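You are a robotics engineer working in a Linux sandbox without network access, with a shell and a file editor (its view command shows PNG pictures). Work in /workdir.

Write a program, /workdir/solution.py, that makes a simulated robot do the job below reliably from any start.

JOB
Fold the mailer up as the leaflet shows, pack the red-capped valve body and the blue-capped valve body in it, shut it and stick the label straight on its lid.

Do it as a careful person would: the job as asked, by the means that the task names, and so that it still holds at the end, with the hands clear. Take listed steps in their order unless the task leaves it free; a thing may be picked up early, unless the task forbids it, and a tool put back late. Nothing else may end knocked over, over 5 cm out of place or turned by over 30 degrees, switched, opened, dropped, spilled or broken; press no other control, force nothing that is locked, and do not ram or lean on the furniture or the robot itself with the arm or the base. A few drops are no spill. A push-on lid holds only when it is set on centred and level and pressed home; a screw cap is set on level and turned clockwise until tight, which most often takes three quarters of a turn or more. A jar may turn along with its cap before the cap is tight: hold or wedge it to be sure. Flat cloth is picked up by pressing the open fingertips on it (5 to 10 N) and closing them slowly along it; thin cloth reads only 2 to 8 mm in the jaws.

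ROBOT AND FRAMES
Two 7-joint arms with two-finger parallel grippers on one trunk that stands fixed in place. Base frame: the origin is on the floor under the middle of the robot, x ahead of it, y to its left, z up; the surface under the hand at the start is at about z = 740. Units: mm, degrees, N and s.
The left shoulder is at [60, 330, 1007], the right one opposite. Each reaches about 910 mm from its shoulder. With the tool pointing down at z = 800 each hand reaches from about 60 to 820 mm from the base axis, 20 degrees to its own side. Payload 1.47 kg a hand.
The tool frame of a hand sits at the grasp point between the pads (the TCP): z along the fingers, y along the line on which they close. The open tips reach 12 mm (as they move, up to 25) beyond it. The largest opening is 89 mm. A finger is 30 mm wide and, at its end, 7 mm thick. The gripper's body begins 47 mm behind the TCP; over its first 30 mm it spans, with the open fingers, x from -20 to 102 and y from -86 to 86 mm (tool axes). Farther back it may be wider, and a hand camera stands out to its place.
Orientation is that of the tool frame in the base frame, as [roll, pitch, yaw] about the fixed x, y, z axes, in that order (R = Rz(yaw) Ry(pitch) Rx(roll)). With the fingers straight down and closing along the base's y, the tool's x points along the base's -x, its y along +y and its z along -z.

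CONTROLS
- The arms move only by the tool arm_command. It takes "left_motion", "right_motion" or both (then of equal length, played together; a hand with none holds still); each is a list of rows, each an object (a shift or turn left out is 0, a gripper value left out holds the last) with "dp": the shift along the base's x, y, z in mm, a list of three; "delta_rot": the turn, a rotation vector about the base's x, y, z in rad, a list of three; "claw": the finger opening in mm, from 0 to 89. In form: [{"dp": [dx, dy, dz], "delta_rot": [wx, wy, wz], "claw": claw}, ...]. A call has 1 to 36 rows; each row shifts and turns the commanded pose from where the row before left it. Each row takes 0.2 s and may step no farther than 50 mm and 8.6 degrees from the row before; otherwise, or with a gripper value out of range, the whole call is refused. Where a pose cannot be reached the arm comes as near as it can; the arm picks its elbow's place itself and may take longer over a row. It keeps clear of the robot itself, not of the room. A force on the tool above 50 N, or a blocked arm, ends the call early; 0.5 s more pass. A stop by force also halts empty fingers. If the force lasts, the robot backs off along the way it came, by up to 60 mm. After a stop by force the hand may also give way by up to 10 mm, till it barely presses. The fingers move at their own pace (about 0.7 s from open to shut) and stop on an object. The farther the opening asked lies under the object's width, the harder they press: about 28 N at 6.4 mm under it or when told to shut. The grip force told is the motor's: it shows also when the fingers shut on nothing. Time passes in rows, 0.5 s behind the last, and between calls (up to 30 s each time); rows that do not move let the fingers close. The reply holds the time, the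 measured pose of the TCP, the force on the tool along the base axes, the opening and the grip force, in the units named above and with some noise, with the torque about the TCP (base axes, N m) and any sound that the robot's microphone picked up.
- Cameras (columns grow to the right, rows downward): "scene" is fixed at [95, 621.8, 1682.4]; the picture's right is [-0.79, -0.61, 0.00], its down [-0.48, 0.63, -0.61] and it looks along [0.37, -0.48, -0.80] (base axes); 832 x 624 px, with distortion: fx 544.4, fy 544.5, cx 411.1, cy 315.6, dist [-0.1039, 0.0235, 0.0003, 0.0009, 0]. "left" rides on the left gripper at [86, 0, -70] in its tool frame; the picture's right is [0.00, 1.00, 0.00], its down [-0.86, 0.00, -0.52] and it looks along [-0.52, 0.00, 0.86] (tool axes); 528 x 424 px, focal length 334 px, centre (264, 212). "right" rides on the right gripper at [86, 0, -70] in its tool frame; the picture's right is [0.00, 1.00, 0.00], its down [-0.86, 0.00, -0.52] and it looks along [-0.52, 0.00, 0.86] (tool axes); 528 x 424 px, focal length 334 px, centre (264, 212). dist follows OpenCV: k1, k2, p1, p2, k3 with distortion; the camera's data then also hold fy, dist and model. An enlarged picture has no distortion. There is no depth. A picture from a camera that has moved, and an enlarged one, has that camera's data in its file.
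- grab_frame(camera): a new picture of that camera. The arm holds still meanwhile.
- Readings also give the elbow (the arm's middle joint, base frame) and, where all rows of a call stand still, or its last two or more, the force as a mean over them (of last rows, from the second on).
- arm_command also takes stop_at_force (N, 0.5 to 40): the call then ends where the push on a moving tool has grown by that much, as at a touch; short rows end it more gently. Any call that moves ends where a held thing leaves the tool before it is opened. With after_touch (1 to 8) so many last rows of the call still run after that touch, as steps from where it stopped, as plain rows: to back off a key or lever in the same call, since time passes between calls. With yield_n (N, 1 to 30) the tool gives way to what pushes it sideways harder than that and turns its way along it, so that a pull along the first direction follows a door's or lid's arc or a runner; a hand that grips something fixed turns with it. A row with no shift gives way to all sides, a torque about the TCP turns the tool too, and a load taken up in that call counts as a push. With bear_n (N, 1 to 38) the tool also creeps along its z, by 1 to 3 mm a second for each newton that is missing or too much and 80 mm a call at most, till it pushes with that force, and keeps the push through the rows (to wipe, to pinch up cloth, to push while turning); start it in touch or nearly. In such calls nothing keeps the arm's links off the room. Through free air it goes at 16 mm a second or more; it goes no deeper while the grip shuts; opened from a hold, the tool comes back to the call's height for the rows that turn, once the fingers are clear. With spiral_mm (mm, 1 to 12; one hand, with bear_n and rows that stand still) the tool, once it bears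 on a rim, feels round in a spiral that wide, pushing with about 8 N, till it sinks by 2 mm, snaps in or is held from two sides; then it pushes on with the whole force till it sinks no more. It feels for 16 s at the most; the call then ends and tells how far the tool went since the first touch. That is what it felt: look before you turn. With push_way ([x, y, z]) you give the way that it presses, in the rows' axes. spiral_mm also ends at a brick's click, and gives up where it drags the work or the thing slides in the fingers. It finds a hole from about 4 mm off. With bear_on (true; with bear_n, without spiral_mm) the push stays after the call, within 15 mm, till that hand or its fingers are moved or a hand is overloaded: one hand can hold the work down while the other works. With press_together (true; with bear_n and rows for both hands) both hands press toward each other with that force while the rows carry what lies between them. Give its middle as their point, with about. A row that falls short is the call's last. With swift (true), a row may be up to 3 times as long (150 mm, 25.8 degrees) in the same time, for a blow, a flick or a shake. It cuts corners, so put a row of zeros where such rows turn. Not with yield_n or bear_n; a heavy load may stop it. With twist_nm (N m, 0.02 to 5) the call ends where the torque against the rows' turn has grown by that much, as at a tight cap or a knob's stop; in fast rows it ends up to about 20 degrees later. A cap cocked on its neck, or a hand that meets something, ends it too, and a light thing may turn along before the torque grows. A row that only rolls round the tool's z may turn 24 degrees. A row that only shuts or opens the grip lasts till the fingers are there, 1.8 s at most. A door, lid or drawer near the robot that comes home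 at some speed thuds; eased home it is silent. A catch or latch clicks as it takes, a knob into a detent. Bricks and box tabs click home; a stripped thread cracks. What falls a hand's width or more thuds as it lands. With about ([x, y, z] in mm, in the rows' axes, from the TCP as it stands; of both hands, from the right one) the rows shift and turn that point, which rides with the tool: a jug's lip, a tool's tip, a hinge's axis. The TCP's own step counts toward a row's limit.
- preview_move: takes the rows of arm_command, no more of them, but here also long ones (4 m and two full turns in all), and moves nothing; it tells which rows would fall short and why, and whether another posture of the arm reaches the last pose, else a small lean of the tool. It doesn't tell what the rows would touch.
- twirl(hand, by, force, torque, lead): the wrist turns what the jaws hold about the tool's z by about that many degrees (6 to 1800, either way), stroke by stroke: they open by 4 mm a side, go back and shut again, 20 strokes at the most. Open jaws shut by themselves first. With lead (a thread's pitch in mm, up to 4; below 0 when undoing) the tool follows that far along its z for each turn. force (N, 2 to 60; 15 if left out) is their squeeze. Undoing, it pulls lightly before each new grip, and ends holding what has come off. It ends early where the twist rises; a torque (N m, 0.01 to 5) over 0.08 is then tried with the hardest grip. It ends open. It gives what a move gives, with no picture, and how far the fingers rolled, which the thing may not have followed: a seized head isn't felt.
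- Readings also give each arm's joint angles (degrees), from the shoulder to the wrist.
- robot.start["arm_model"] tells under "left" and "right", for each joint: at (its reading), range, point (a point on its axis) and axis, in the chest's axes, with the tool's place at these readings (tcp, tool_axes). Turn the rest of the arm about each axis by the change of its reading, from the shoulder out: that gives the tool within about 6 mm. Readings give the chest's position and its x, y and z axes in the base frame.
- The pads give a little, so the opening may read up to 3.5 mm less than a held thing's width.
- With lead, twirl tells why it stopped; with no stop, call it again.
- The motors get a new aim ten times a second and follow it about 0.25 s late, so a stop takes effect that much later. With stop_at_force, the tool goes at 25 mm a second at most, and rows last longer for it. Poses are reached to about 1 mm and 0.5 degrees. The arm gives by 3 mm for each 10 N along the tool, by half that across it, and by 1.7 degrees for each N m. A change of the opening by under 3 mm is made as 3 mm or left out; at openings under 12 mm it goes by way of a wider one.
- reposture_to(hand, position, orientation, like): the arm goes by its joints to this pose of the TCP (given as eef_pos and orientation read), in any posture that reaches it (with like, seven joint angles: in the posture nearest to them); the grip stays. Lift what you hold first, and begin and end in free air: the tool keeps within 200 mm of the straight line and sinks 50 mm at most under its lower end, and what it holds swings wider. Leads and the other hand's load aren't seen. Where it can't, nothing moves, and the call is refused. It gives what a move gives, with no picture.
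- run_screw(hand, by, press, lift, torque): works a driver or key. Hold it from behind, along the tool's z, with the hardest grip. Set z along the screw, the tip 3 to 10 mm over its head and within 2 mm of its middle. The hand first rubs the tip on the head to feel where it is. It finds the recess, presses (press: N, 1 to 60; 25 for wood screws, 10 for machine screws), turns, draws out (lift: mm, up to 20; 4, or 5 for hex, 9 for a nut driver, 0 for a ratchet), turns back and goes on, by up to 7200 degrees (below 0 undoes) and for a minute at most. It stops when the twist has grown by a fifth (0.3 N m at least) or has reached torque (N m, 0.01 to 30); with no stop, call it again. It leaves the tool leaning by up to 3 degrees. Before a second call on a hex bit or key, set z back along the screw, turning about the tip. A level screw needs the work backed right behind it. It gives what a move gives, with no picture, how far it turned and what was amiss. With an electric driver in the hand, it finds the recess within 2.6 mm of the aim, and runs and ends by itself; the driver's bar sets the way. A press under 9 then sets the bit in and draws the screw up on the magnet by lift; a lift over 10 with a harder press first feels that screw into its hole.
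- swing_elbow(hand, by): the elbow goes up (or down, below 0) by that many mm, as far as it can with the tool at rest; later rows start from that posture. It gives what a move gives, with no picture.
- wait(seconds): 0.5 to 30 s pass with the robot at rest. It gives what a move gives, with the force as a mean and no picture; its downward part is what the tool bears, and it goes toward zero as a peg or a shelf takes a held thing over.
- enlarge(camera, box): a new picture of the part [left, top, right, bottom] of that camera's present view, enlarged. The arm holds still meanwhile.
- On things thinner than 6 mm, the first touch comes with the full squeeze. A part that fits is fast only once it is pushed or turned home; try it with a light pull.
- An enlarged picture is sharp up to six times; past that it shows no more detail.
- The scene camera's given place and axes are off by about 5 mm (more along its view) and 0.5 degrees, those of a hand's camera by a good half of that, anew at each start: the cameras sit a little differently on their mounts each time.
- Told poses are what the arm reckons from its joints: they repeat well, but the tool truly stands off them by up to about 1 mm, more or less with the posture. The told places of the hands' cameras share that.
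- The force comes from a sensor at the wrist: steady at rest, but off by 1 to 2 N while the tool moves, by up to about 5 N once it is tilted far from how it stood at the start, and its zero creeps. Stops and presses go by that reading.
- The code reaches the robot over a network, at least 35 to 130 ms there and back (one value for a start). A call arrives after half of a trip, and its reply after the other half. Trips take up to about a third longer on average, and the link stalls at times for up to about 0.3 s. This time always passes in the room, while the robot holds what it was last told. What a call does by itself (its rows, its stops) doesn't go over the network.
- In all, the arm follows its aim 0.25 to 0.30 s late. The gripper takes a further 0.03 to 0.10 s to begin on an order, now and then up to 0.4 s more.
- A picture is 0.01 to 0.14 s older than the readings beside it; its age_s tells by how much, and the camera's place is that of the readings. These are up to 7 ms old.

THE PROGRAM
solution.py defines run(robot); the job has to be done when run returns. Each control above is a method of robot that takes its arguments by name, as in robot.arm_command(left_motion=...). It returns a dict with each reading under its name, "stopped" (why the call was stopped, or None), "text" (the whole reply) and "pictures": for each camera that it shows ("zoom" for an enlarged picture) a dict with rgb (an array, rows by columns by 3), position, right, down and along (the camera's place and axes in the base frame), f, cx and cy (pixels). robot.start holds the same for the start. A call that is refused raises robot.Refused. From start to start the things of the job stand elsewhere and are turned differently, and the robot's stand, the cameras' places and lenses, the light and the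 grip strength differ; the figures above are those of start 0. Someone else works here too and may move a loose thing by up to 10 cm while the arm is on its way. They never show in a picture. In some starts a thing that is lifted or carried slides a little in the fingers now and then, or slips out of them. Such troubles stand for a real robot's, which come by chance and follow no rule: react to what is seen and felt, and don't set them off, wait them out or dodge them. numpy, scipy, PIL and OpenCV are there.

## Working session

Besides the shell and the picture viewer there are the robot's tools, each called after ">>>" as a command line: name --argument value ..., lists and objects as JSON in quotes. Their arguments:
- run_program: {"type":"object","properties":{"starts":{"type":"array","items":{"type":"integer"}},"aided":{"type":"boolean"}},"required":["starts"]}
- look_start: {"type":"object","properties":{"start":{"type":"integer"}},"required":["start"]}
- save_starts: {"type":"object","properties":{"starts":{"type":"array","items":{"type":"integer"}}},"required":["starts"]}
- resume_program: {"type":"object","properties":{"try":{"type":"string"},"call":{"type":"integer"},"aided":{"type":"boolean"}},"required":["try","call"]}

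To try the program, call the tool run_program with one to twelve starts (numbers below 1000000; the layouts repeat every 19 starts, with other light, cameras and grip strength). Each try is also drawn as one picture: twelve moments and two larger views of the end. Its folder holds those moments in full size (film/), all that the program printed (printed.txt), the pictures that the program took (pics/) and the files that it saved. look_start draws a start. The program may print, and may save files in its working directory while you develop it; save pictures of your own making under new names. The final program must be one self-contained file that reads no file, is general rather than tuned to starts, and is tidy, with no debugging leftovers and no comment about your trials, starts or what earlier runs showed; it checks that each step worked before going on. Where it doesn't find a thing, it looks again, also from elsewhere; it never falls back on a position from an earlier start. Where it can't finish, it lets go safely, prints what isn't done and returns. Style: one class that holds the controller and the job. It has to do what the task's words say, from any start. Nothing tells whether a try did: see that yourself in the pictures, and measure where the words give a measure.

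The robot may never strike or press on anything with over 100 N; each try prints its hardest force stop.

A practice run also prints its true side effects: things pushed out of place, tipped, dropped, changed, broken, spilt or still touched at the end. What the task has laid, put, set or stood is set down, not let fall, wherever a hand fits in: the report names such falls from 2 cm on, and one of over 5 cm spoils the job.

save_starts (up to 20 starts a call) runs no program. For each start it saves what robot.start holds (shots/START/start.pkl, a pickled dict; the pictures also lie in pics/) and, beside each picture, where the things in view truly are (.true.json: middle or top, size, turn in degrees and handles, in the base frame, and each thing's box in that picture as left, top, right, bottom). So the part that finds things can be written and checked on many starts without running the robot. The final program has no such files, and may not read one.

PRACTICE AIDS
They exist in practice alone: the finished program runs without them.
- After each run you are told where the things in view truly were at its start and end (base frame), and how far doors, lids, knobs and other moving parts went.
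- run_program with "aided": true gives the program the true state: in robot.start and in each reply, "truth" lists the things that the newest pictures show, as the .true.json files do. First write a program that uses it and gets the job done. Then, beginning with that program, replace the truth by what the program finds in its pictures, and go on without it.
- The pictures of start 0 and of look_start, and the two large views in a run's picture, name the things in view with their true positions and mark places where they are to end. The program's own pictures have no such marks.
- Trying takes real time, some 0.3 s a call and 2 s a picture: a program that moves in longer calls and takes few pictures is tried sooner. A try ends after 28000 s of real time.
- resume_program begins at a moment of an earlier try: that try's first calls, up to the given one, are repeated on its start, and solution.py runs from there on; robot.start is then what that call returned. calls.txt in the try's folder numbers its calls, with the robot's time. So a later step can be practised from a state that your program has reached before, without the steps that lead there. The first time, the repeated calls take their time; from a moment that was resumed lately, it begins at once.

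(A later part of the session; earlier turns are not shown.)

```bash
cd /workdir && cat dev/head.py dev/arms.py
```

```text
"""Fold the mailer, pack the two valve bodies in it, shut it and label it.

Things are found by fitting their outlines to the hand cameras' pictures. The work is laid out in the mailer's own
frame: u to its right, v toward its lid and z up from the bench, in mm. A pose on the bench is (x, y, yaw), and a
waypoint of a hand is (position, axes, opening), where None keeps a value as it is.
"""
import math
import re

import cv2
import numpy as np
from scipy.ndimage import map_coordinates
from scipy.spatial.transform import Rotation

HANDS = ('left', 'right')
SIDE = {'left': -1, 'right': 1}
OTHER = {'left': 'right', 'right': 'left'}
OPEN = 89.0
TABLE = 740.0
STILL = (None, None, None)
X, Y, Z = np.eye(3)
Trouble = RuntimeError


# -------------------------------------------------------------------- geometry

def vec(*values):
    return np.array(values, float)


def unit(v):
    return np.asarray(v, float) / np.linalg.norm(v)


def sin(deg):
    return math.sin(math.radians(deg))


def cos(deg):
    return math.cos(math.radians(deg))


def wrap(angle, middle=0, period=360):
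    return (angle - middle + period / 2) % period - period / 2 + middle


def turn(axis, deg):
    return Rotation.from_rotvec(unit(axis) * math.radians(deg)).as_matrix()


def rotation(start, end):
    """The rotation vector that takes one set of axes to another."""
    return Rotation.from_matrix(end @ start.T).as_rotvec()


def frame(z, x):
    """Tool axes with the fingers along z and the camera on the side of x."""
    z = unit(z)
    x = unit(np.asarray(x, float) - z * np.dot(z, x))
    return np.column_stack([x, np.cross(z, x), z])


def reach(width):
    """How far the fingertips stand beyond the TCP at this opening."""
    return math.sqrt(55 ** 2 - (width / 2 - 9) ** 2) - 29.9


def shifted(waypoint, by):
    return waypoint[0] + by, *waypoint[1:]


def backed(waypoint, by):
    """A waypoint drawn back along the fingers."""
    return shifted(waypoint, -by * waypoint[1][:, 2])


def lattice(ranges, steps):
    """Evenly spaced poses or places within the ranges."""
    lines = [np.linspace(a, b, math.ceil((b - a) / step) + 1) for (a, b), step in zip(ranges, steps)]
    return np.stack(np.meshgrid(*lines), -1).reshape(-1, len(lines))


def posed(points, poses):
    """Points of a shape in the base frame, for one pose or an array of them."""
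    x, y, yaw = np.moveaxis(np.asarray(poses, float)[..., None], -2, 0)
    c, s = np.cos(np.radians(yaw)), np.sin(np.radians(yaw))
    u, v, z = points.T
    return np.stack([x + c * u - s * v, y + s * u + c * v, TABLE + z + 0 * x], -1)


def outline(shape, spacing):
    """Points along the faces' edges, with the way along each edge and the way out of its face."""
    points, along, out = [], [], []
    for face in shape:
        ends = np.roll(face, -1, 0)
        normal = unit(np.cross(face, ends).sum(0))
        for a, b in zip(face, ends):
            n = max(1, round(np.linalg.norm(b - a) / spacing))
            points += [a + (b - a) * (k + .5) / n for k in range(n)]
            along += [unit(b - a)] * n
            out += [np.cross(unit(b - a), normal)] * n
    return np.array(points), np.array(along), np.array(out)


def clearance(shape, poses, points):
    """How far each base-frame point lies outside the shape's plan, for each of its poses."""
    plan = np.zeros((300, 300), 'u1')
    for face in shape:
        cv2.fillPoly(plan, [np.rint(face[:, :2] / 5 + 150).astype('i4')], 1)
    room = 5 * (cv2.distanceTransform(1 - plan, cv2.DIST_L2, 5) - cv2.distanceTransform(plan, cv2.DIST_L2, 5))
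    poses = np.reshape(poses, (-1, 1, 3))
    local = ((points[:, :2] - poses[..., :2]) @ (1, 1j)) * np.exp(-1j * np.radians(poses[..., 2]))
    return np.nan_to_num(sample(room, np.stack([local.real, local.imag], -1) / 5 + 150), nan=300)


class Packer:
    """The controller of both arms, and the job."""

    def __init__(self, robot):
        self.robot = robot
        self.model = robot.start['arm_model']
        self.now = robot.start                              # the newest readings
        self.heard = ''                                     # the replies since the last tab clicked home
        self.aim = {h: self.relaxed(h) for h in HANDS}      # each hand's commanded position and axes
        self.held = {}                                      # the opening under which a hand has lost what it holds
        self.depth = dict.fromkeys(HANDS, 44.0)             # how high on the front wall each hand has it
        self.mount = {h: np.zeros(6) for h in HANDS}        # each camera's offset on its mount
        self.bench = {}                                     # the bench's colour in each camera
        self.edge = None                                    # the x of the bench's front edge
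        self.at = {}                                        # the poses of the things found
        self.origin = self.axes = None                      # the mailer's frame
        self.shape = BLANK                                  # how the mailer looks now
        self.loose = list(VALVES)                           # the valves still to be packed
        self.slew = None                                    # the right hand's angle to the label, while it has that

    # ---------------------------------------------------------------- moving

    def pose(self, hand):
        return (vec(*self.now[hand + '_eef_pos']),
                Rotation.from_euler('xyz', self.now[hand + '_orientation'], degrees=True).as_matrix())

    def force(self, hand):
        return vec(*self.now[hand + '_wrist_force'])

    def width(self, hand):
        return self.now[hand + '_width']

    def relaxed(self, hand):
        """The commanded pose, reckoned from the measured one and the arm's give."""
        p, r = self.pose(hand)
        f = r.T @ self.force(hand)
        if np.linalg.norm(f) < 2:
            return p, r
        give = Rotation.from_rotvec(-math.radians(1.7) * vec(*self.now[hand + '_moment']))
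        return p - r @ (f * vec(.15, .15, .3)), give.as_matrix() @ r

    @staticmethod
    def rows(knots):
        return [{'dp': (q - p).tolist(), 'delta_rot': rotation(r, s).tolist(),
                 **({} if width is None else {'claw': float(width)})}
                for (p, r, _), (q, s, width) in zip(knots, knots[1:])]

    def subdivide(self, paths, step, swing):
        """The hands' paths from their aims on, cut into equally many rows of at most step mm and swing degrees."""
        knots = {h: [(*self.aim[h], None)] for h in paths}
        for i in range(max(map(len, paths.values()))):
            legs = {}
            for h, path in paths.items():
                (p0, r0, _), (p, r, width) = knots[h][-1], path[min(i, len(path) - 1)]
                legs[h] = p0, r0, 0 * p0 if p is None else p - p0, 0 * p0 if r is None else rotation(r0, r), width
            n = max(1, *(math.ceil(max(np.linalg.norm(d) / step, np.degrees(np.linalg.norm(w)) / swing) - 1e-6)
                         for _, _, d, w, _ in legs.values()))
            for h, (p0, r0, d, w, width) in legs.items():
                knots[h] += [(p0 + d * k, Rotation.from_rotvec(w * k).as_matrix() @ r0, width)
                             for k in np.arange(1, n + 1) / n]
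        return knots

    def move(self, paths, step=45, swing=8, roughly=False, **options):
        """Play each hand's waypoints (roughly: skip those out of reach). Tells whether a wanted touch ended it."""
        paths = {h: p if isinstance(p, list) else [p] for h, p in paths.items()}
        for h in paths:
            p, r = self.relaxed(h)
            if np.linalg.norm(p - self.aim[h][0]) > 4 or np.linalg.norm(rotation(self.aim[h][1], r)) > .06:
                self.aim[h] = p, r
        knots = self.subdivide(paths, step, swing)
        count = max(map(len, knots.values())) - 1
        for first in range(0, count, 36):
            motions = {h + '_motion': self.rows(k[first:first + 37]) for h, k in knots.items()}
            self.now = self.robot.arm_command(**motions, **options)
            self.heard += self.now['text']
            cut = re.search(r'row (\d+).*(left the tool|short by)', self.now['text'])
            if cut or self.now['stopped']:
                self.aim = {h: self.relaxed(h) for h in HANDS}
                break
        else:
            self.aim.update({h: self.relaxed(h) if options else knots[h][-1][:2] for h in paths})
        if any(self.width(h) < least for h, least in self.held.items()):
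            raise Trouble('the grip is lost')
        if cut and re.search(r'left the tool|short by [0-5]\.\d mm and [0-2]\.', self.now['text']):
            # Card that slides off a pad, or a row that only nearly gets there, ends a call too. Play the rest.
            rest = {h: k[first + int(cut[1]) + (cut[2] == 'short by'):] for h, k in knots.items()}
            return all(rest.values()) and self.move(rest, min(step + 1, 49), min(swing + .1, 8.5), roughly, **options)
        if cut and not roughly:
            raise Trouble('an arm does not reach')
        if cut and any(path[1:] for path in paths.values()):
            return self.move({h: path[1:] or path for h, path in paths.items()}, step, swing, roughly)
        if self.now['stopped'] and 'as was asked' not in self.now['text']:
            raise Trouble('a hand meets something')
        return bool(self.now['stopped'])

    def wait(self, seconds):
        self.now = self.robot.wait(seconds=seconds)

    def closes(self, hand, width):
        """Give the fingers time to bend the card between them. Tells whether they get under this opening."""
        for _ in range(4):
            if self.width(hand) >= width:
                self.move({hand: [STILL] * 4})
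        return self.width(hand) < width

    def reaches(self, hand, waypoints):
        """Whether the arm can follow these waypoints from its present posture."""
        rows = self.rows([(p, r, None) for p, r, *_ in (self.aim[hand], *waypoints)])
        return 'short by' not in self.robot.preview_move(**{hand + '_motion': rows})['text']

    @staticmethod
    def in_reach(hand, p, r):
        """A position, drawn in toward the shoulder if the arm would be stretched there."""
        stretch = p - 247 * r[:, 2] - vec(60, -330 * SIDE[hand], 1007)
        return p - unit(stretch * (1, 1, 0)) * 1.2 * max(0, np.linalg.norm(stretch) - 660)

    def lifted(self, hand, height):
        """The hand's aim, raised to at least this height over the bench."""
        p, r = self.aim[hand]
        p = vec(*p[:2], max(p[2], TABLE + height))
        return self.in_reach(hand, p, r) if height > 200 else p, r, None

    def withdraw(self, *hands):
        """Raise these hands and take them out to their own sides."""
        paths = {}
        for h in hands:
            p, r, _ = up = self.lifted(h, 320)
            aside = vec(np.clip(p[0], 400, 450), -SIDE[h] * max(300, -SIDE[h] * p[1]), p[2])
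            paths[h] = [self.lifted(h, 190), up, (aside, r, None)]
        self.move(paths, roughly=True)

    def travel(self, hand, poses):
        """Go through free air to the first pose, in a posture that suits the ones after it."""
        p, r, _ = poses[0]
        over = self.in_reach(hand, vec(*p[:2], max(p[2], TABLE + 320)), r)
        q = self.posture(hand, [(over, r)] + poses)[1][0]
        if self.aim[hand][0][2] < TABLE + 315:
            self.move({hand: [self.lifted(hand, 190), self.lifted(hand, 320)]}, roughly=True)
        higher = self.lifted(hand, 390)
        aside = vec(430, -260 * SIDE[hand], higher[0][2]), frame(-Z, X), vec(25, 0, 0, 120, 0, 60, 25)
        for detour in None, higher, (over + 70 * Z, r, q), aside:
            if detour:
                self.swing(hand, *detour)
            if self.swing(hand, over, r, q):
                self.move({hand: poses[0]}, roughly=True)
                return
        raise Trouble(f'the {hand} arm finds no way')

    def swing(self, hand, p, r, q):
        """Go by the joints to a pose, in a posture like q. Tells whether the robot found a way."""
        like = self.now[hand + '_joint angles'] if q is None else q.tolist()
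        orientation = Rotation.from_matrix(r).as_euler('xyz', degrees=True).tolist()
        try:
            self.now = self.robot.reposture_to(hand=hand, position=p.tolist(), orientation=orientation, like=like)
        except self.robot.Refused:
            return False
        self.aim[hand] = self.relaxed(hand) if self.now['stopped'] else (p, r)
        return not self.now['stopped']

    # ---------------------------------------------------------------- choosing postures

    def kinematics(self, hand, q):
        """Tool position, tool axes, Jacobian and joint places at the joint angles q."""
        m = self.model[hand]
        r, t, points, axes = np.eye(3), vec(*self.now['chest position']), [], []
        steps = Rotation.from_rotvec(np.array(m['axis']) * np.radians(q - m['at'])[:, None]).as_matrix()
        for point, axis, step in zip(np.array(m['point']), m['axis'], steps):
            points.append(r @ point + t)
            axes.append(r @ axis)
            t = t + r @ (point - step @ point)
            r = r @ step
        p, points, axes = r @ m['tcp'] + t, np.array(points), np.array(axes)
        return p, r @ np.array(m['tool_axes']).T, np.vstack([np.cross(axes, p - points).T / 300, axes.T]), points

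    def solve(self, hand, q, p, r, rounds):
        """Joint angles near q that reach a pose and keep off the limits, and the error left in mm."""
        low, high = np.array(self.model[hand]['range']).T
        for i in range(rounds):
            at, axes, jacobian, _ = self.kinematics(hand, q)
            error = np.r_[(p - at) / 300, rotation(axes, r)]
            inverse = jacobian.T @ np.linalg.inv(jacobian @ jacobian.T + 2e-3 * np.eye(6))
            strain = q * vec(0, 0, 1, 0, .3, 0, 0) + 60 * ((2 * q - low - high) / (high - low)) ** 9
            pull = -.15 * strain * (i < rounds - 5)
            dq = np.degrees(inverse @ error) + pull - inverse @ jacobian @ pull
            q = np.clip(q + dq / max(1, np.abs(dq).max() / 25), low, high)
        return q, 300 * np.linalg.norm(error)

    def posture(self, hand, poses):
        """A score and the joint angles for the freest way in which the arm can follow these poses."""
        low, high = np.array(self.model[hand]['range']).T
        now, options = vec(*self.now[hand + '_joint angles']), []
        for q in [now] + [vec(30, 20, 0, 110, bend, 60, roll) for bend in (-60, 60) for roll in (-130, 0, 130)]:
            path, miss = [], 0
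            for pose in poses:
                q, error = self.solve(hand, q, *pose[:2], 12 if path else 30)
                path.append(q)
                miss = max(miss, error)
            room = min(25, np.minimum(path - low, high - path).min())
            elbow = min(self.kinematics(hand, angles)[3][3, 2] for angles in path)
            awkward = max(0, TABLE + 400 - elbow) / 3 + np.abs(path[0] - now).max() / 60 + 15 * (path[0][5] < 0)
            options.append((room - 3 * miss - awkward, path))
        return max(options, key=lambda option: option[0])

    def gap(self, left, right):
        """The least distance between the two arms' links at these joint angles."""
        links = []
        for hand, q in zip(HANDS, (left, right)):
            p, r, _, joints = self.kinematics(hand, q)
            knots = [joints[0], joints[3], joints[5], p - 247 * r[:, 2], p - 150 * r[:, 2]]
            links.append(np.vstack([np.linspace(a, b, 8) for a, b in zip(knots, knots[1:])]))
        return np.linalg.norm(links[0][:, None] - links[1], axis=2).min()

    def ease(self, plans):
        """How freely both arms can follow their lists of poses side by side."""
        (a, left), (b, right) = (self.posture(h, plans[h]) for h in HANDS)
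        return min(a, b, (min(self.gap(p, q) for p in left[1:] for q in right[1:]) - 140) / 2)

    # ---------------------------------------------------------------- the mailer's frame

    def lay(self, pose):
        """Take a pose as the mailer's."""
        self.at['mailer'] = vec(*pose[:2], wrap(pose[2], -90))
        self.origin, self.axes = vec(*pose[:2], TABLE), turn(Z, pose[2])

    def place(self, u, v, z):
        return self.origin + self.axes @ vec(u, v, z)

    def local(self, p):
        return self.axes.T @ (p - self.origin)

    def carried(self, waypoint, pose):
        """A waypoint on the mailer, when that has come to another pose."""
        r = turn(Z, pose[2]) @ self.axes.T
        return vec(*pose[:2], TABLE) + r @ (waypoint[0] - self.origin), r @ waypoint[1], None

    def tool(self, point, along, camera, width=0.0, pad=0):
        """The waypoint that puts the fingertips' middle, or the end of pad -1 or 1, at a point of this frame."""
        r = self.axes @ frame(along, camera)
        return self.place(*point) - r @ vec(0, pad * width / 2, reach(width) - 1.5 * abs(pad)), r, width
```

```bash
cd /workdir && cat dev/fold.py
```

```text
    # ---------------------------------------------------------------- holding the mailer

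    def press(self, hand, force):
        """Hold the card down under the fingertips."""
        p, r = self.aim[hand]
        home = unit(vec(60, -330 * SIDE[hand], p[2]) - p)
        way = unit(.3 * home + .6 * r[:, 2] - .4 * Z)
        self.move({hand: [STILL] * 7}, bear_n=force, push_way=way.tolist(), bear_on=True)

    def wall_grip(self, hand, angle=90, width=0, pitch=0):
        """The waypoint of a hand on the front wall, with the floor pitched up about the back crease."""
        s, span = SIDE[hand], 2 * CREASE + min(pitch / 20, 3)
        tilt = turn(X, 90 - angle - pitch)
        hinge = vec(60 * s, CREASE - span * cos(pitch), 1.4 + span * sin(pitch))
        return self.tool(hinge + tilt @ (self.depth[hand] * Z), tilt @ vec(-s * sin(30), 0, -cos(30)), -s * X, width)

    def corner_grip(self, hand, angle=90, width=0):
        """The waypoint of a hand on the front wall that leans out of the lid's way."""
        s, tilt = SIDE[hand], turn(X, 90 - angle)
        point = vec(48 * s, -CREASE, 1.4) + tilt @ ((9 + self.depth[hand]) * Z)
        return self.tool(point, tilt @ vec(-s * sin(42), 0, -cos(42)), s * X, width)

    def take_wall(self, hand, grip, later):
        """Pinch the front wall, which stands only part way up until a hand or a side keeps it upright."""
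        angle, width = (80, 72) if self.shape is REAR or self.shape is SLACK else (90, 44)
        over = grip(hand, angle, width)
        self.travel(hand, [shifted(backed(over, 70), 30 * Z), over, *later])
        self.move({hand: [over] + [grip(hand, angle, 20)] * 3}, step=25)
        self.move({hand: [grip(hand, angle)] * 3})
        if not self.closes(hand, 6) or self.width(hand) < 1.5:
            raise Trouble('the front wall is not in the fingers')
        self.held[hand] = 1.5
        self.depth[hand] += (self.pose(hand)[0] - self.aim[hand][0])[2] / sin(angle)
        self.move({hand: grip(hand)}, swing=4)
        if self.shape is SLACK:
            self.shape = STANDING

    def let_go(self, hand):
        self.held.pop(hand, None)
        here = *self.aim[hand], min(self.width(hand) + 27, OPEN)
        if here[0][2] < TABLE + 250:
            self.move({hand: [backed(here, 4)] * 3 + [shifted(backed(here, 70), 30 * Z)]}, step=30, roughly=True)
        self.withdraw(hand)

    def release(self):
        for hand in list(self.held):
            self.let_go(hand)

    def slide(self, hand, way):
        """Take the mailer along a route by its front wall."""
        if (way != self.at['mailer']).any():
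            self.move({hand: [self.carried(self.aim[hand], pose) for pose in way[[7, -1]]]}, step=14, swing=4)
            self.lay(way[-1])

    def steady(self, hand, stage, grip, later=list):
        """Have the other hand hold the mailer at a place for this stage, and give this hand's view of it."""
        holder = OTHER[hand]
        if hand not in self.held:
            self.withdraw(hand)
        if holder not in self.held:
            self.locate(holder)
        way = self.route(stage, self.shape, self.at['mailer'], self.loose)
        if holder not in self.held:
            self.depth[holder] = 44
            self.take_wall(holder, grip, [self.carried(grip(holder), pose) for pose in way[3::4]] +
                           [self.carried(waypoint, way[-1]) for waypoint in later()])
        if hand in self.held:
            self.let_go(hand)
        self.slide(holder, way)
        view = self.locate(hand)
        if np.linalg.norm(self.aim[holder][0] - grip(holder)[0]) > 20:
            raise Trouble('the mailer has moved in the fingers')
        return view

    # ---------------------------------------------------------------- the front and back walls

    def lifting_pad(self, style, angle, radius, lean, width=44, off=1.5):
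        """The waypoint that puts one pad's end behind the front wall, when that stands at an angle."""
        _, u, camera, _ = style
        point = u, -CREASE - radius * cos(angle) - off * sin(angle), 1.4 + radius * sin(angle) - off * cos(angle)
        return self.tool(point, (0, sin(lean), -cos(lean)), camera * X, width, camera)

    def lifting_plans(self, style):
        """The main waypoints of the hand that lifts the front wall and of the one that holds the floor."""
        hand, u, _, lean = style
        start = self.lifting_pad(style, 0, 85, 4.5, off=-6)
        hold = self.tool((u, -2, 14), (0, -sin(lean), -cos(lean)), Y, OPEN)
        return {hand: [shifted(start, self.axes @ vec(100 * SIDE[hand], -40, 160)), start,
                       self.lifting_pad(style, 0, 92, 46), self.lifting_pad(style, 100, 62, 46)],
                OTHER[hand]: [shifted(hold, self.axes @ vec(-70 * SIDE[hand], 20, 130)), hold]}

    def lifting_style(self):
        """The lifting hand, its u, its camera's side and the holder's lean that suit the arms best."""
        styles = [(h, SIDE[h] * u, -SIDE[h] * camera, lean) for lean in (17, 25) for h in HANDS
                  for u, camera in ((32, 1), (-32, 1), (32, -1), (70, 1), (-70, 1), (70, -1))]
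        return max(styles, key=lambda s: min(self.ease(self.lifting_plans(s)), 4) - s[3] / 4 - abs(s[1]) / 15)

    def front_wall(self):
        if self.shape is BLANK:
            self.crease_front()
        if slant(self.locate('left'), self.at['mailer'], FRONT_PANELS, -CREASE, range(-100, 1, 2)) < 40:
            self.shape = BLANK
            raise Trouble('the front wall does not stay up')

    def crease_front(self):
        """Lift the front wall by its edge and crease it, while the other hand holds the floor."""
        def pad(*place, **options):
            return self.lifting_pad(style, *place, **options)

        self.make_room()
        self.withdraw(*HANDS)
        style, before = self.lifting_style(), self.at['mailer']
        hand, holder, plans = style[0], OTHER[style[0]], self.lifting_plans(style)
        for h in plans:
            self.travel(h, plans[h])
        self.move({hand: shifted(plans[hand][1], 50 * Z), holder: shifted(plans[holder][1], 60 * Z)})
        self.wait(1)
        if not self.matches(*map(self.view, HANDS)) or np.abs(self.at['mailer'] - before).max() > 8:
            self.withdraw(*HANDS)
            self.find(holder, 'mailer')
            self.lay(self.at['mailer'])
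            raise Trouble('the mailer has moved')
        self.move({holder: self.lifting_plans(style)[holder][1]})
        self.press(holder, 29)
        brace = np.clip(6 - self.force(holder) @ self.axes[:, 1], 0, 7) * .7  # against the lifting hand's push
        self.move({holder: shifted((*self.aim[holder], None), -brace * self.axes[:, 1])},
                  step=1, bear_n=31, push_way=[0, 0, -1], bear_on=True)
        level = self.start_crease(style)
        self.wait(2)
        self.move({hand: [pad(27, 88, 28), pad(12, 92, 42)]}, step=10)
        self.move({hand: [shifted(pad(0, radius, 46, off=-5.5), level * Z) for radius in (92, 62)]}, step=12)
        sweep = [pad(a, 62, 46, np.interp(a, (28, 58), (44, 14))) for a in np.linspace(16, 104, 12)]
        self.move({hand: sweep}, step=14)
        self.wait(4)
        self.shape = REAR
        self.move({hand: sweep[-2:6:-1] + [backed(sweep[7], 60)]}, step=20)
        self.move({holder: self.lifted(holder, 40)}, step=6)
        self.withdraw(*HANDS)

    def start_crease(self, style):
        """Press a pad on the front wall's edge and raise it by friction. Gives the bench's level as felt."""
        def edge(angle, radius=74, off=1.5):
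            return self.lifting_pad(style, angle, radius, 4.5 + .6 * angle, off=off)

        def inward(angle):
            return self.axes @ vec(0, cos(angle), -sin(angle))

        hand, start, near = style[0], edge(0, 85, -6), edge(0, 77)
        for _ in range(4):
            self.move({hand: [shifted(start, 25 * Z), start]}, step=20)
            touched = self.move({hand: shifted(start, -9 * Z)}, step=2, stop_at_force=2)
            level = self.pose(hand)[0][2] if touched else start[0][2] - 5.6
            self.move({hand: [(vec(*p[:2], level), r, None) for p, r, _ in (start, near)]}, step=3)
            self.move({hand: [STILL] * 7}, bear_n=10, push_way=inward(10).tolist())
            for a, b in (0, 10), (10, 21), (21, 32):
                way, p = inward((a + b) / 2), self.pose(hand)[0]
                if (p - edge(a)[0]) @ way > 8:
                    break
                offset = p - edge(a)[0] + ((self.aim[hand][0] - p) @ way) * way
                arc = [shifted(edge(c), offset) for c in np.linspace(a, b, 5)[1:]]
                self.move({hand: arc}, bear_n=12, push_way=way.tolist())
            else:
                if self.force(hand) @ way < -6:
                    return level - start[0][2] + 6
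            self.move({hand: shifted(start, 40 * Z)}, step=20)
        raise Trouble('the front wall does not lift')

    def back_wall(self):
        """Pin the far end and turn the floor over about the back crease, so that the back wall stays up."""
        def pitched(pitch):
            return self.wall_grip('left', np.interp(pitch, (0, 20, 90, 130), (88, 78, 25, 0)), 0, pitch)

        self.steady('right', 'back wall', self.wall_grip, lambda: map(pitched, range(0, 131, 26)))
        pin = self.tool((55, 250, 18), (-cos(58) * cos(8), -cos(58) * sin(8), -sin(58)), (-.14, .99, 0))
        arc = [pitched(p) for p in range(0, 131, 10)]
        if not self.reaches('left', arc):
            raise Trouble('the left arm needs another posture')
        self.travel('right', [shifted(pin, 70 * Z), pin])
        self.move({'right': pin})
        self.press('right', 28)
        self.move({'left': arc}, step=16)
        self.wait(4)
        self.move({'left': arc[-2:7:-1]}, step=22)
        self.move({'right': [shifted(pin, self.axes @ by) for by in ((20, 0, 15), (130, 0, 130))]}, 25, roughly=True)
        self.withdraw('right')
        self.move({'left': arc[7::-1] + [self.wall_grip('left')]}, step=22)
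        self.shape = STANDING
        if self.lean(self.locate('right')) < 45:
            raise Trouble('the back wall does not stay up')

    # ---------------------------------------------------------------- the ears and the sides

    def hold_tray(self, hand):
        self.steady(hand, 'sides', self.wall_grip, lambda: [self.rolled(self.wall_grip(OTHER[hand]), SIDE[hand], 42)])

    def rolled(self, waypoint, s, angle):
        """The waypoint carried along when the side s of the tray is raised by an angle."""
        pivot, r = self.place(-109 * s, 0, 0), turn(self.axes[:, 1], -s * angle)
        return pivot + r @ (waypoint[0] - pivot), r @ waypoint[1], waypoint[2]

    def sloped(self, s, u, v, z, width=0):
        """The waypoint of a hand that reaches in from the side s at 45 degrees."""
        return self.tool((u * s, v, z), (-s, 0, -1), Z, width)

    def ears(self, hand):
        """Swing the two ears of one side in, one after the other, and push both home."""
        def at(u, v, width, z=17):
            return self.sloped(SIDE[hand], u, v, z, width)

        def fold(sign, start):
            push = [at(115.3 + 31 * cos(a), sign * (28 - 31 * sin(a)), 40) for a in (0, 25, 45, 62)]
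            return [at(180, start, 40, 45), at(170, start, 40), at(146, start, 40), *push]

        self.hold_tray(hand)
        front, back = fold(-1, -40), fold(1, 52)
        both = [at(172, 2, 40, 22), at(170, 1, 84, 22), at(138, 1, 84, 19), at(134, 1, 44, 19)]
        home = [at(105, 1, 42, 20), at(80, 1, 36, 22)]
        self.travel(hand, [shifted(front[0], 110 * Z), front[2], back[2], home[-1]])
        for stroke in front, [at(172, -2, 40, 22)] + back, both, home:
            self.move({hand: stroke}, step=14)
        self.wait(4)
        self.move({hand: [at(84, 1, 20, 22), at(150, 1, 20, 40), at(190, 1, 20, 130)]}, step=25)
        if self.stands_out(hand, [upright((120, -48), (146, -48), 74) + 15 * Z, *hinged([EAR + 8 * X], CREASE, 60)]):
            raise Trouble('an ear still stands out')

    def side(self, hand):
        """Tip the tray so that a finger gets under its side flap, curl the flap up and lock it."""
        def curl(angle, radius, roll=0):
            corner = vec(-109, 0) + 217.2 * vec(cos(roll), sin(roll)) + radius * vec(cos(angle), sin(angle))
            return self.sloped(s, corner[0] + 10.6, -12, corner[1] - 9.2)

        s, holder = SIDE[hand], OTHER[hand]
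        self.hold_tray(hand)
        grip, rolls = (*self.aim[holder], None), range(42, -1, -7)
        under = [curl(22, 190, 42), curl(24, 120, 42)]
        over = [curl(*c) for c in zip((65, 80, 95, 106, 114, 122, 130), (114, 113, 113, 114, 110, 99, 87))]
        self.travel(hand, [shifted(under[0], self.axes @ vec(60 * s, 0, 0)), under[1], over[1], over[-1]])
        self.move({holder: [self.rolled(grip, s, roll) for roll in rolls[-2::-1]]}, step=20, swing=4)
        self.move({hand: under}, step=25)
        self.move({hand: [curl(a, 118, roll) for a, roll in zip((42, 44, 46, 48, 50, 50, 50), rolls)],
                   holder: [self.rolled(grip, s, roll) for roll in rolls]}, step=16, swing=4)
        self.move({hand: over}, step=16)
        load = self.force(hand)
        self.wait(2)
        self.move({hand: over[-2:0:-1] + [self.sloped(s, 190, -12, 130), self.sloped(s, 215, -12, 200)]}, step=25)
        if np.linalg.norm(load - self.force(hand)) < 2:
            raise Trouble('the finger has missed the flap')
        if np.linalg.norm(self.force(holder)) > 15:
            raise Trouble('the mailer has moved in the fingers')
        self.lock_side(hand)
        self.shape = HALF if hand == 'left' else TRAY

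    def lock_side(self, hand):
        """Straddle the curled flap, squeeze it round the ears and press on it until its tab clicks home."""
        def straddle(u, z, lean, width):
            along = turn(X, 16) @ vec(-s * sin(lean), 0, -cos(lean))
            return self.tool((u * s, 4, z), along, turn(X, 16) @ Y, width, s)

        s = SIDE[hand]
        over = [straddle(*p, 80) for p in zip((250, 250, 210, 162, 143), (175, 112, 105, 84, 64), (12, 12, 14, 18, 24))]
        down = [straddle(*p) for p in ((127, 63, 23, 72), (112, 62, 22, 64), (111, 52, 13, 60), (111, 42, 5, 55))]
        shut = [straddle(*p) for p in ((111, 32, 3, 42), (110.5, 30, 2, 28), (110, 31, 0, 16), (109.6, 33, 0, 6))]
        self.travel(hand, [over[0], over[2], over[-1], shut[-1]])
        self.move({hand: over[1:]}, step=12, swing=4)
        self.move({hand: down}, step=12, swing=4)
        self.move({hand: [waypoint for waypoint in shut for _ in range(3)]}, step=8)
        for _ in range(4):
            self.closes(hand, 10.5)
            self.move({hand: [straddle(121, z, 0, 34) for z in (32, 32, 32, 100)]}, step=25)
            if 'click' not in self.heard:
                self.move({hand: [straddle(102, z, 0, 0) for z in (100, 100, 100, 88)]})
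                self.move({hand: [STILL] * 8}, bear_n=15, push_way=[0, 0, -1])
            self.move({hand: self.lifted(hand, 130)})
            if 'click' in self.heard:
                self.heard = ''
                return
            again = [straddle(127, z, 0, 50) for z in (100, 100, 25, 25)] + [straddle(109.6, 25, 0, 8)] * 4
            self.move({hand: again}, step=20)
        raise Trouble('the tab does not go into its slot')
```

View /workdir/runs/085_start51/film.png

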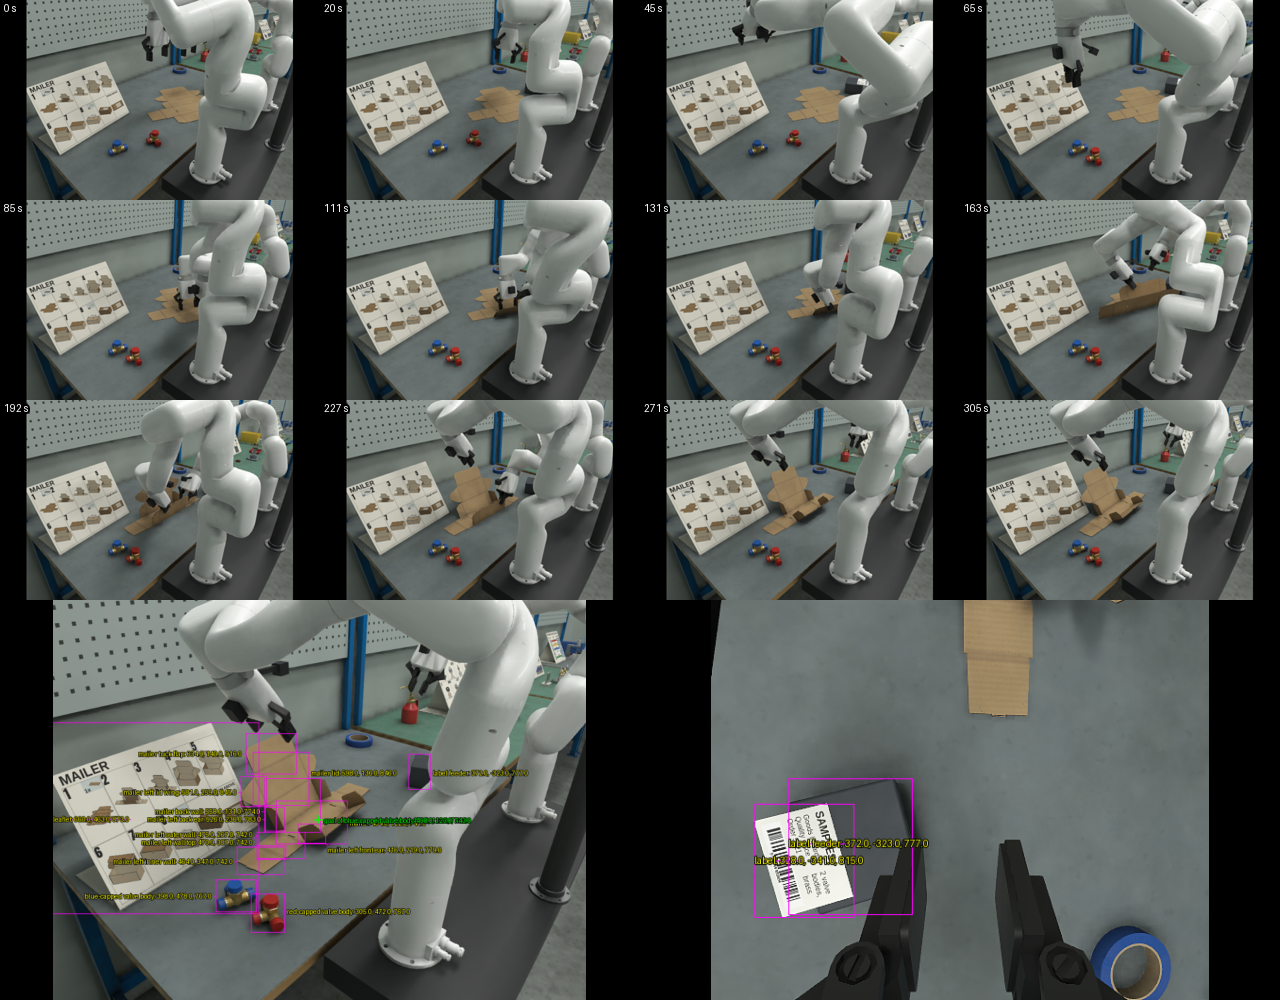

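```bash
cd /workdir && cat dev/ps; cat runs/085_start51/log.txt | cut -c1-200 | tail -60; cat runs/085_start51/calls.txt | tail -36 | cut -c1-160
```

```text
#!/bin/bash
# steps $2..$3 of start $1 in the newest run (or run $4)
cd /workdir/runs; n=${4:-$(ls | tail -1 | cut -d_ -f1)}; awk -v a=$2 -v b=${3:-$2} '$2=="####"{k=$3} k>=a&&k<=b' ${n}_start$1/log.txt | cut -c1-${W:-125} | head -${N:-110}
258 #### 5 rolling the left side over
260 route sides [444. 100.5 -92.9]
263 fit card [443.4 100.6 -92.5] 0.52 true [443. 100. -93.]
263 RETRY forced
263 443,100,742/-93/0 bw=60 fw=89 lbe=78 lfe=85 l=2 rbe=74 rfe=87
274 fit card [458. 96.3 -91.1] 0.26 true [463. 102. -89.]
274 fit card [463.1 99.9 -89.5] 0.47 true [463. 102. -89.]
274 route sides [463.1 99.9 -89.5]
280 . take_wall r [59.5 -54.1 44.9] F [1 1 -1] w 19.8 g 0
281 . take_wall r [59.5 -54.2 44.8] F [1 0 0] w 0.0 g 22
281 RETRY the front wall is not in the fingers
281 503,129,742/-79/1 bw=61 fw=28 lbe=78 lfe=85 l=2 rbe=74 rfe=87
291 fit card [473.4 109.7 -89.7] 0.13 true [494. 122. -83.]
291 fit card [493.7 120. -82.6] 0.46 true [494. 122. -83.]
291 route sides [493.7 120. -82.6]
297 . take_wall r [59.7 -54.1 45.1] F [1 1 -1] w 19.5 g 0
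299 . take_wall r [60.1 -54.2 44.9] F [1 0 -1] w 0.0 g 22
299 RETRY the front wall is not in the fingers
299 494,122,741/-83/0 bw=60 fw=35 lbe=78 lfe=85 l=2 rbe=74 rfe=87
305 TROUBLE rolling the left side over
157 257.0 s grab_frame
158 258.2 s wait
159 259.9 s arm_command
160 261.9 s reposture_to
161 262.9 s arm_command
162 262.9 s grab_frame
163 263.1 s enlarge
164 265.2 s arm_command
165 267.2 s arm_command
166 270.0 s arm_command
167 271.1 s arm_command
168 272.5 s reposture_to
169 273.8 s arm_command
170 273.9 s grab_frame
171 275.3 s arm_command
172 276.4 s reposture_to
173 277.9 s arm_command
174 279.9 s arm_command
175 281.3 s arm_command
176 281.3 s enlarge
177 282.5 s arm_command
178 284.5 s arm_command
179 287.3 s arm_command
180 288.4 s arm_command
181 290.1 s reposture_to
182 291.4 s arm_command
183 291.4 s grab_frame
184 293.0 s arm_command
185 293.9 s reposture_to
186 295.3 s arm_command
187 297.3 s arm_command
188 298.7 s arm_command
189 298.7 s enlarge
190 299.9 s arm_command
191 302.1 s arm_command
192 304.8 s arm_command
```

```bash
cd /workdir && cat dev/see.py dev/tail.py
```

```text
    # ---------------------------------------------------------------- looking

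    def view(self, hand):
        picture = self.robot.grab_frame(camera=hand)['pictures'][hand]
        rgb = picture['rgb']
        if hand not in self.bench:
            self.bench[hand] = bench_colour(rgb)
        return dict(tints(rgb, self.bench[hand]), rgb=rgb, error=self.mount[hand], f=picture['f'],
                    position=vec(*picture['position']), centre=vec(picture['cx'], picture['cy']),
                    axes=np.column_stack([picture[k] for k in ('right', 'down', 'along')]))

    def look(self, hand, target, distance, azimuth, lean):
        """A view of a point, with the camera on the hand's side given by azimuth (positive is outward)."""
        out = turn(Z, -SIDE[hand] * azimuth) @ X
        r = frame(out * sin(lean) - Z * cos(lean), out)
        self.travel(hand, [(target - r @ (EYE + distance * SIGHT), r, OPEN)])
        return self.view(hand)

    def spot(self, name, views, near=None):
        """Note where the views show a thing, anywhere or near a pose. Tells whether they do."""
        tint, shape, step, low, high = THINGS[name]
        if near is not None:
            low, high = np.r_[near[:2] - 130, low[2]], np.r_[near[:2] + 130, high[2]]
        pose = detect(views, tint, shape, step, low, high)
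        if pose is not None:
            self.at[name] = pose
        return pose is not None

    def find(self, hand, name, views=()):
        """Locate a thing in these views, or else from one place after another."""
        if views and self.spot(name, views):
            return
        spots = [self.at[name][:2]] if name in self.at else []
        spots += [(x, -SIDE[hand] * y) for x, y in ((520, 150), (380, 400), (640, 400), (380, 0), (640, 0))]
        for (x, y), azimuth in zip(spots, (-80, 0) * 3):
            if self.spot(name, [self.look(hand, vec(x, y, TABLE), 480, azimuth, 35)]):
                return
        raise Trouble(f'the {name} is not to be seen')

    def survey(self):
        """Find everything on the bench."""
        views = {h: [self.look(h, vec(480, -330 * SIDE[h], TABLE), 540, 90, 25)] for h in HANDS}
        self.edge = bench_edge(views['left'] + views['right'])
        self.find('right', 'mailer', views['left'] + views['right'])
        for hand in HANDS:
            self.calibrate(hand)
            views[hand].append(self.look(hand, vec(620, -330 * SIDE[hand], TABLE), 560, -20, 45))
        self.find('right', 'label', views['right'])
        for name in VALVES:
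            self.find('left', name, views['left'])
        self.spot('leaflet', views['left'])

    def calibrate(self, hand):
        """Learn how a camera sits on its mount from two opposite views of the flat mailer."""
        for _ in range(3):
            self.lay(self.at['mailer'])
            views = [self.look(hand, self.place(0, 50, 0), 400, *stance) for stance in ((90, 10), (-90, 35))]
            pose, share, error = fit(views, 'card', BLANK, self.at['mailer'], calibrate=True)
            if share > .65:
                self.mount[hand] += error
                self.lay(pose)
                return
            self.find(hand, 'mailer', views[1:])
        raise Trouble('the flat mailer is not seen clearly')

    def matches(self, *views):
        """Correct the mailer's pose by these views. Tells whether they show it about there."""
        pose, share, _ = fit(views, 'card', self.shape, self.at['mailer'])
        if share > .35:
            self.lay(pose)
        return share > .35

    def locate(self, hand):
        """Look down on the mailer, note its pose and give the view."""
        span = vec(130, 130, 40)
        for stance in (420, -90, 35), (450, -20, 31), (540, -90, 35):
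            view = self.look(hand, self.place(70 * SIDE[hand], 10, 0), *stance)
            if self.matches(view):
                return view
            pose = detect([view], 'card', self.shape, 10, self.at['mailer'] - span, self.at['mailer'] + span)
            if pose is not None:
                self.lay(pose)
                return view
        raise Trouble('the mailer does not look as it should')

    def lean(self, view):
        """How steeply the back wall and the lid stand."""
        return slant(view, self.at['mailer'], BACK_PANELS[:4], CREASE, range(0, 101, 2))

    def stands_out(self, hand, faces):
        """Whether card still shows at one of these faces, which are given for the right side."""
        s = SIDE[hand]
        view = self.look(hand, self.place(130 * s, 130, 0), 420, -90, 35)
        probes = [posed((face + face.mean(0)) / 2 * (s, 1, 1), self.at['mailer']) for face in faces]
        return any(np.nan_to_num(sample(view['card'], project(view, p))).mean() > .7 for p in probes)

    # ---------------------------------------------------------------- making room

    def obstacles(self, valves=()):
        """Points round the label's feeder, the leaflet and these valves."""
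        things = [('label', FEEDER), ('leaflet', LEAFLET)] + [(name, VALVE) for name in valves]
        return np.vstack([posed(outline(shape, 15)[0], self.at[name]) for name, shape in things if name in self.at])

    def route(self, stage, shape, start, valves=()):
        """Poses that take the mailer past the obstacles to a place with room for a stage, as near as may be."""
        taken, feet, regions = STAGES[stage]
        obstacles = self.obstacles(valves)
        poses = np.vstack([lattice(region, (12, 12, 3)) for region in regions])
        if any(all(a - 4 <= p <= b + 4 for p, (a, b) in zip(start, region)) for region in regions):
            poses = np.vstack([poses, start])
        borne = posed(feet, poses)[..., 0].min(1) - self.edge
        room = np.minimum(clearance(taken, poses, obstacles).min(1), 2 * borne + 25)
        far = np.abs(poses - start) @ (1, 1, 4)
        goal = poses[np.argmax(np.minimum(room, 40) + np.minimum(room, 20) - far / 25 - 15 * (far > 0))]
        detours = lattice([(-120, 120), (-120, 120), (-.5, .5)], (30, 30, .25))
        detours *= vec(1, 1, goal[2] - start[2]) * (goal != start).any()
        vias = (start + goal) / 2 + detours
        ways = np.hstack([np.linspace(a, b, 9, axis=1)[:, 1:] for a, b in ((start, vias), (vias, goal))])
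        room = clearance(shape, ways, obstacles).min(1).reshape(len(vias), -1)
        strain = np.maximum(0, 20 - room).sum(1) + np.maximum(0, self.edge + 5 - ways[..., 0]).sum(1)
        return ways[np.argmin(strain + np.abs(detours) @ (.1, .1, .2))]

    def make_room(self):
        """Move the valves out of the way of the folding."""
        def room(points):
            return np.min([clearance(shape, poses, points).min(0) for shape, poses in taken], 0)

        way = self.route('back wall', REAR, self.at['mailer'])
        onward = self.route('sides', STANDING, way[-1])
        taken = [(FRONT_ROOM, self.at['mailer']), (REAR, way), (FLAPS, onward),
                 (STAGES['back wall'][0], way[-1]), (STAGES['sides'][0], onward[-1])]
        spots = lattice([(max(self.edge + 70, 300), 720), (100, 540)], (10, 10))
        for _ in range(6):
            rooms = {name: room(self.at[name][None])[0] for name in VALVES}
            name, other = sorted(rooms, key=rooms.get)
            if rooms[name] > 60:
                return
            self.park(name, spots, room(spots), self.at[other])
        raise Trouble('there is no room to fold the mailer')

    # ---------------------------------------------------------------- the valves

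    def take_valve(self, name, azimuth):
        """Grip a valve by its top cap, with the camera at the azimuth that suits the valve's yaw."""
        def grip(height):
            x, y, yaw = self.at[name]
            return vec(x, y, TABLE + height + reach(30)), frame(-Z, turn(Z, azimuth(yaw)) @ X), 56

        for _ in range(4):
            self.travel('left', [grip(170), grip(33)])
            for height in 170, 85, 85, 85, 85:
                self.move({'left': grip(height)}, step=30)
                aimed = self.at[name]
                if not self.spot(name, [self.view('left')], aimed):
                    self.find('left', name)
                    break
                if abs(wrap(self.at[name][2] - aimed[2])) > 15:
                    break
                if height < 100 and np.linalg.norm((self.at[name] - aimed)[:2]) < 3:
                    self.move({'left': [grip(33)] * 2}, step=18)
                    self.move({'left': (None, None, 0)})
                    if 22 < self.width('left') < 35:
                        self.held['left'] = 15
                        return
                    self.move({'left': [grip(33)] * 3 + [grip(170)]})
                    break
        raise Trouble(f'the {name} is not to be gripped')

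    def set_down(self, name, way, put):
        """Carry the held valve along a way, lower it until it stands and see where it is."""
        try:
            self.move({'left': way + [shifted(put, 9 * Z)]}, step=25)
            self.move({'left': shifted(put, -4 * Z)}, step=2, stop_at_force=2)
        except Trouble as trouble:
            print(f'Trouble in carrying the {name}: {trouble}.')
        self.held.clear()
        self.at[name] = vec(*self.aim['left'][0][:2], self.at[name][2])
        self.move({'left': [(None, None, 44)] * 2 + [self.lifted('left', 190)]}, step=30)
        self.find('left', name, [self.view('left')])

    def park(self, name, spots, room, other):
        """Set a valve down at the nearest of these spots that has room."""
        start = self.at[name][:2]
        passing = np.linalg.norm(np.linspace(start, spots, 12)[2:] - other[:2], axis=2).min(0)
        apart = np.linalg.norm(spots[:, None] - self.obstacles()[:, :2], axis=2).min(1)
        room = np.min([room - 80, passing - 90, apart - 90], 0)
        spot = spots[np.argmax(np.minimum(room, 0) * 10 - np.linalg.norm(spots - start, axis=1))]
        self.take_valve(name, lambda yaw: -100)
        p, r = self.aim['left']
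        put = vec(*spot, p[2]), r, None
        self.set_down(name, [(p + 12 * Z, r, None), shifted(put, 12 * Z)], put)

    def pack(self, name):
        """Stand a valve lengthwise in its half of the tray."""
        def twist(yaw):
            return wrap(self.at['mailer'][2] - yaw, -20, 180)

        def slot(yaw):
            return (self.place(VALVES[name], 4, 0) + 11.5 * turn(Z, yaw)[:, 1])[:2]

        self.withdraw('right')
        self.release()
        self.locate('left')
        self.take_valve(name, lambda yaw: -105 - (twist(yaw) + 20) * 2 / 9)
        (p, r), yaw = self.aim['left'], self.at[name][2]
        put = vec(*slot(yaw + twist(yaw)), p[2] + 3), turn(Z, twist(yaw)) @ r, None
        way = [(p + 92 * Z, r, None), shifted(put, 89 * Z)]
        u, v, z = self.local(way[0][0])
        if v > 45:  # From behind the tray the way leads round the lid.
            way[1:1] = (self.place(min(u, -290), v, z), r, None), (self.place(-290, -10, z), put[1], None)
        self.set_down(name, way, put)
        yaw = self.at[name][2]
        if np.linalg.norm(self.at[name][:2] - slot(yaw)) > 10 or abs(wrap(twist(yaw), 0, 180)) > 15:
            raise Trouble(f'the {name} is not in its place')
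        self.loose.remove(name)


def run(robot):
    Packer(robot).run()
```

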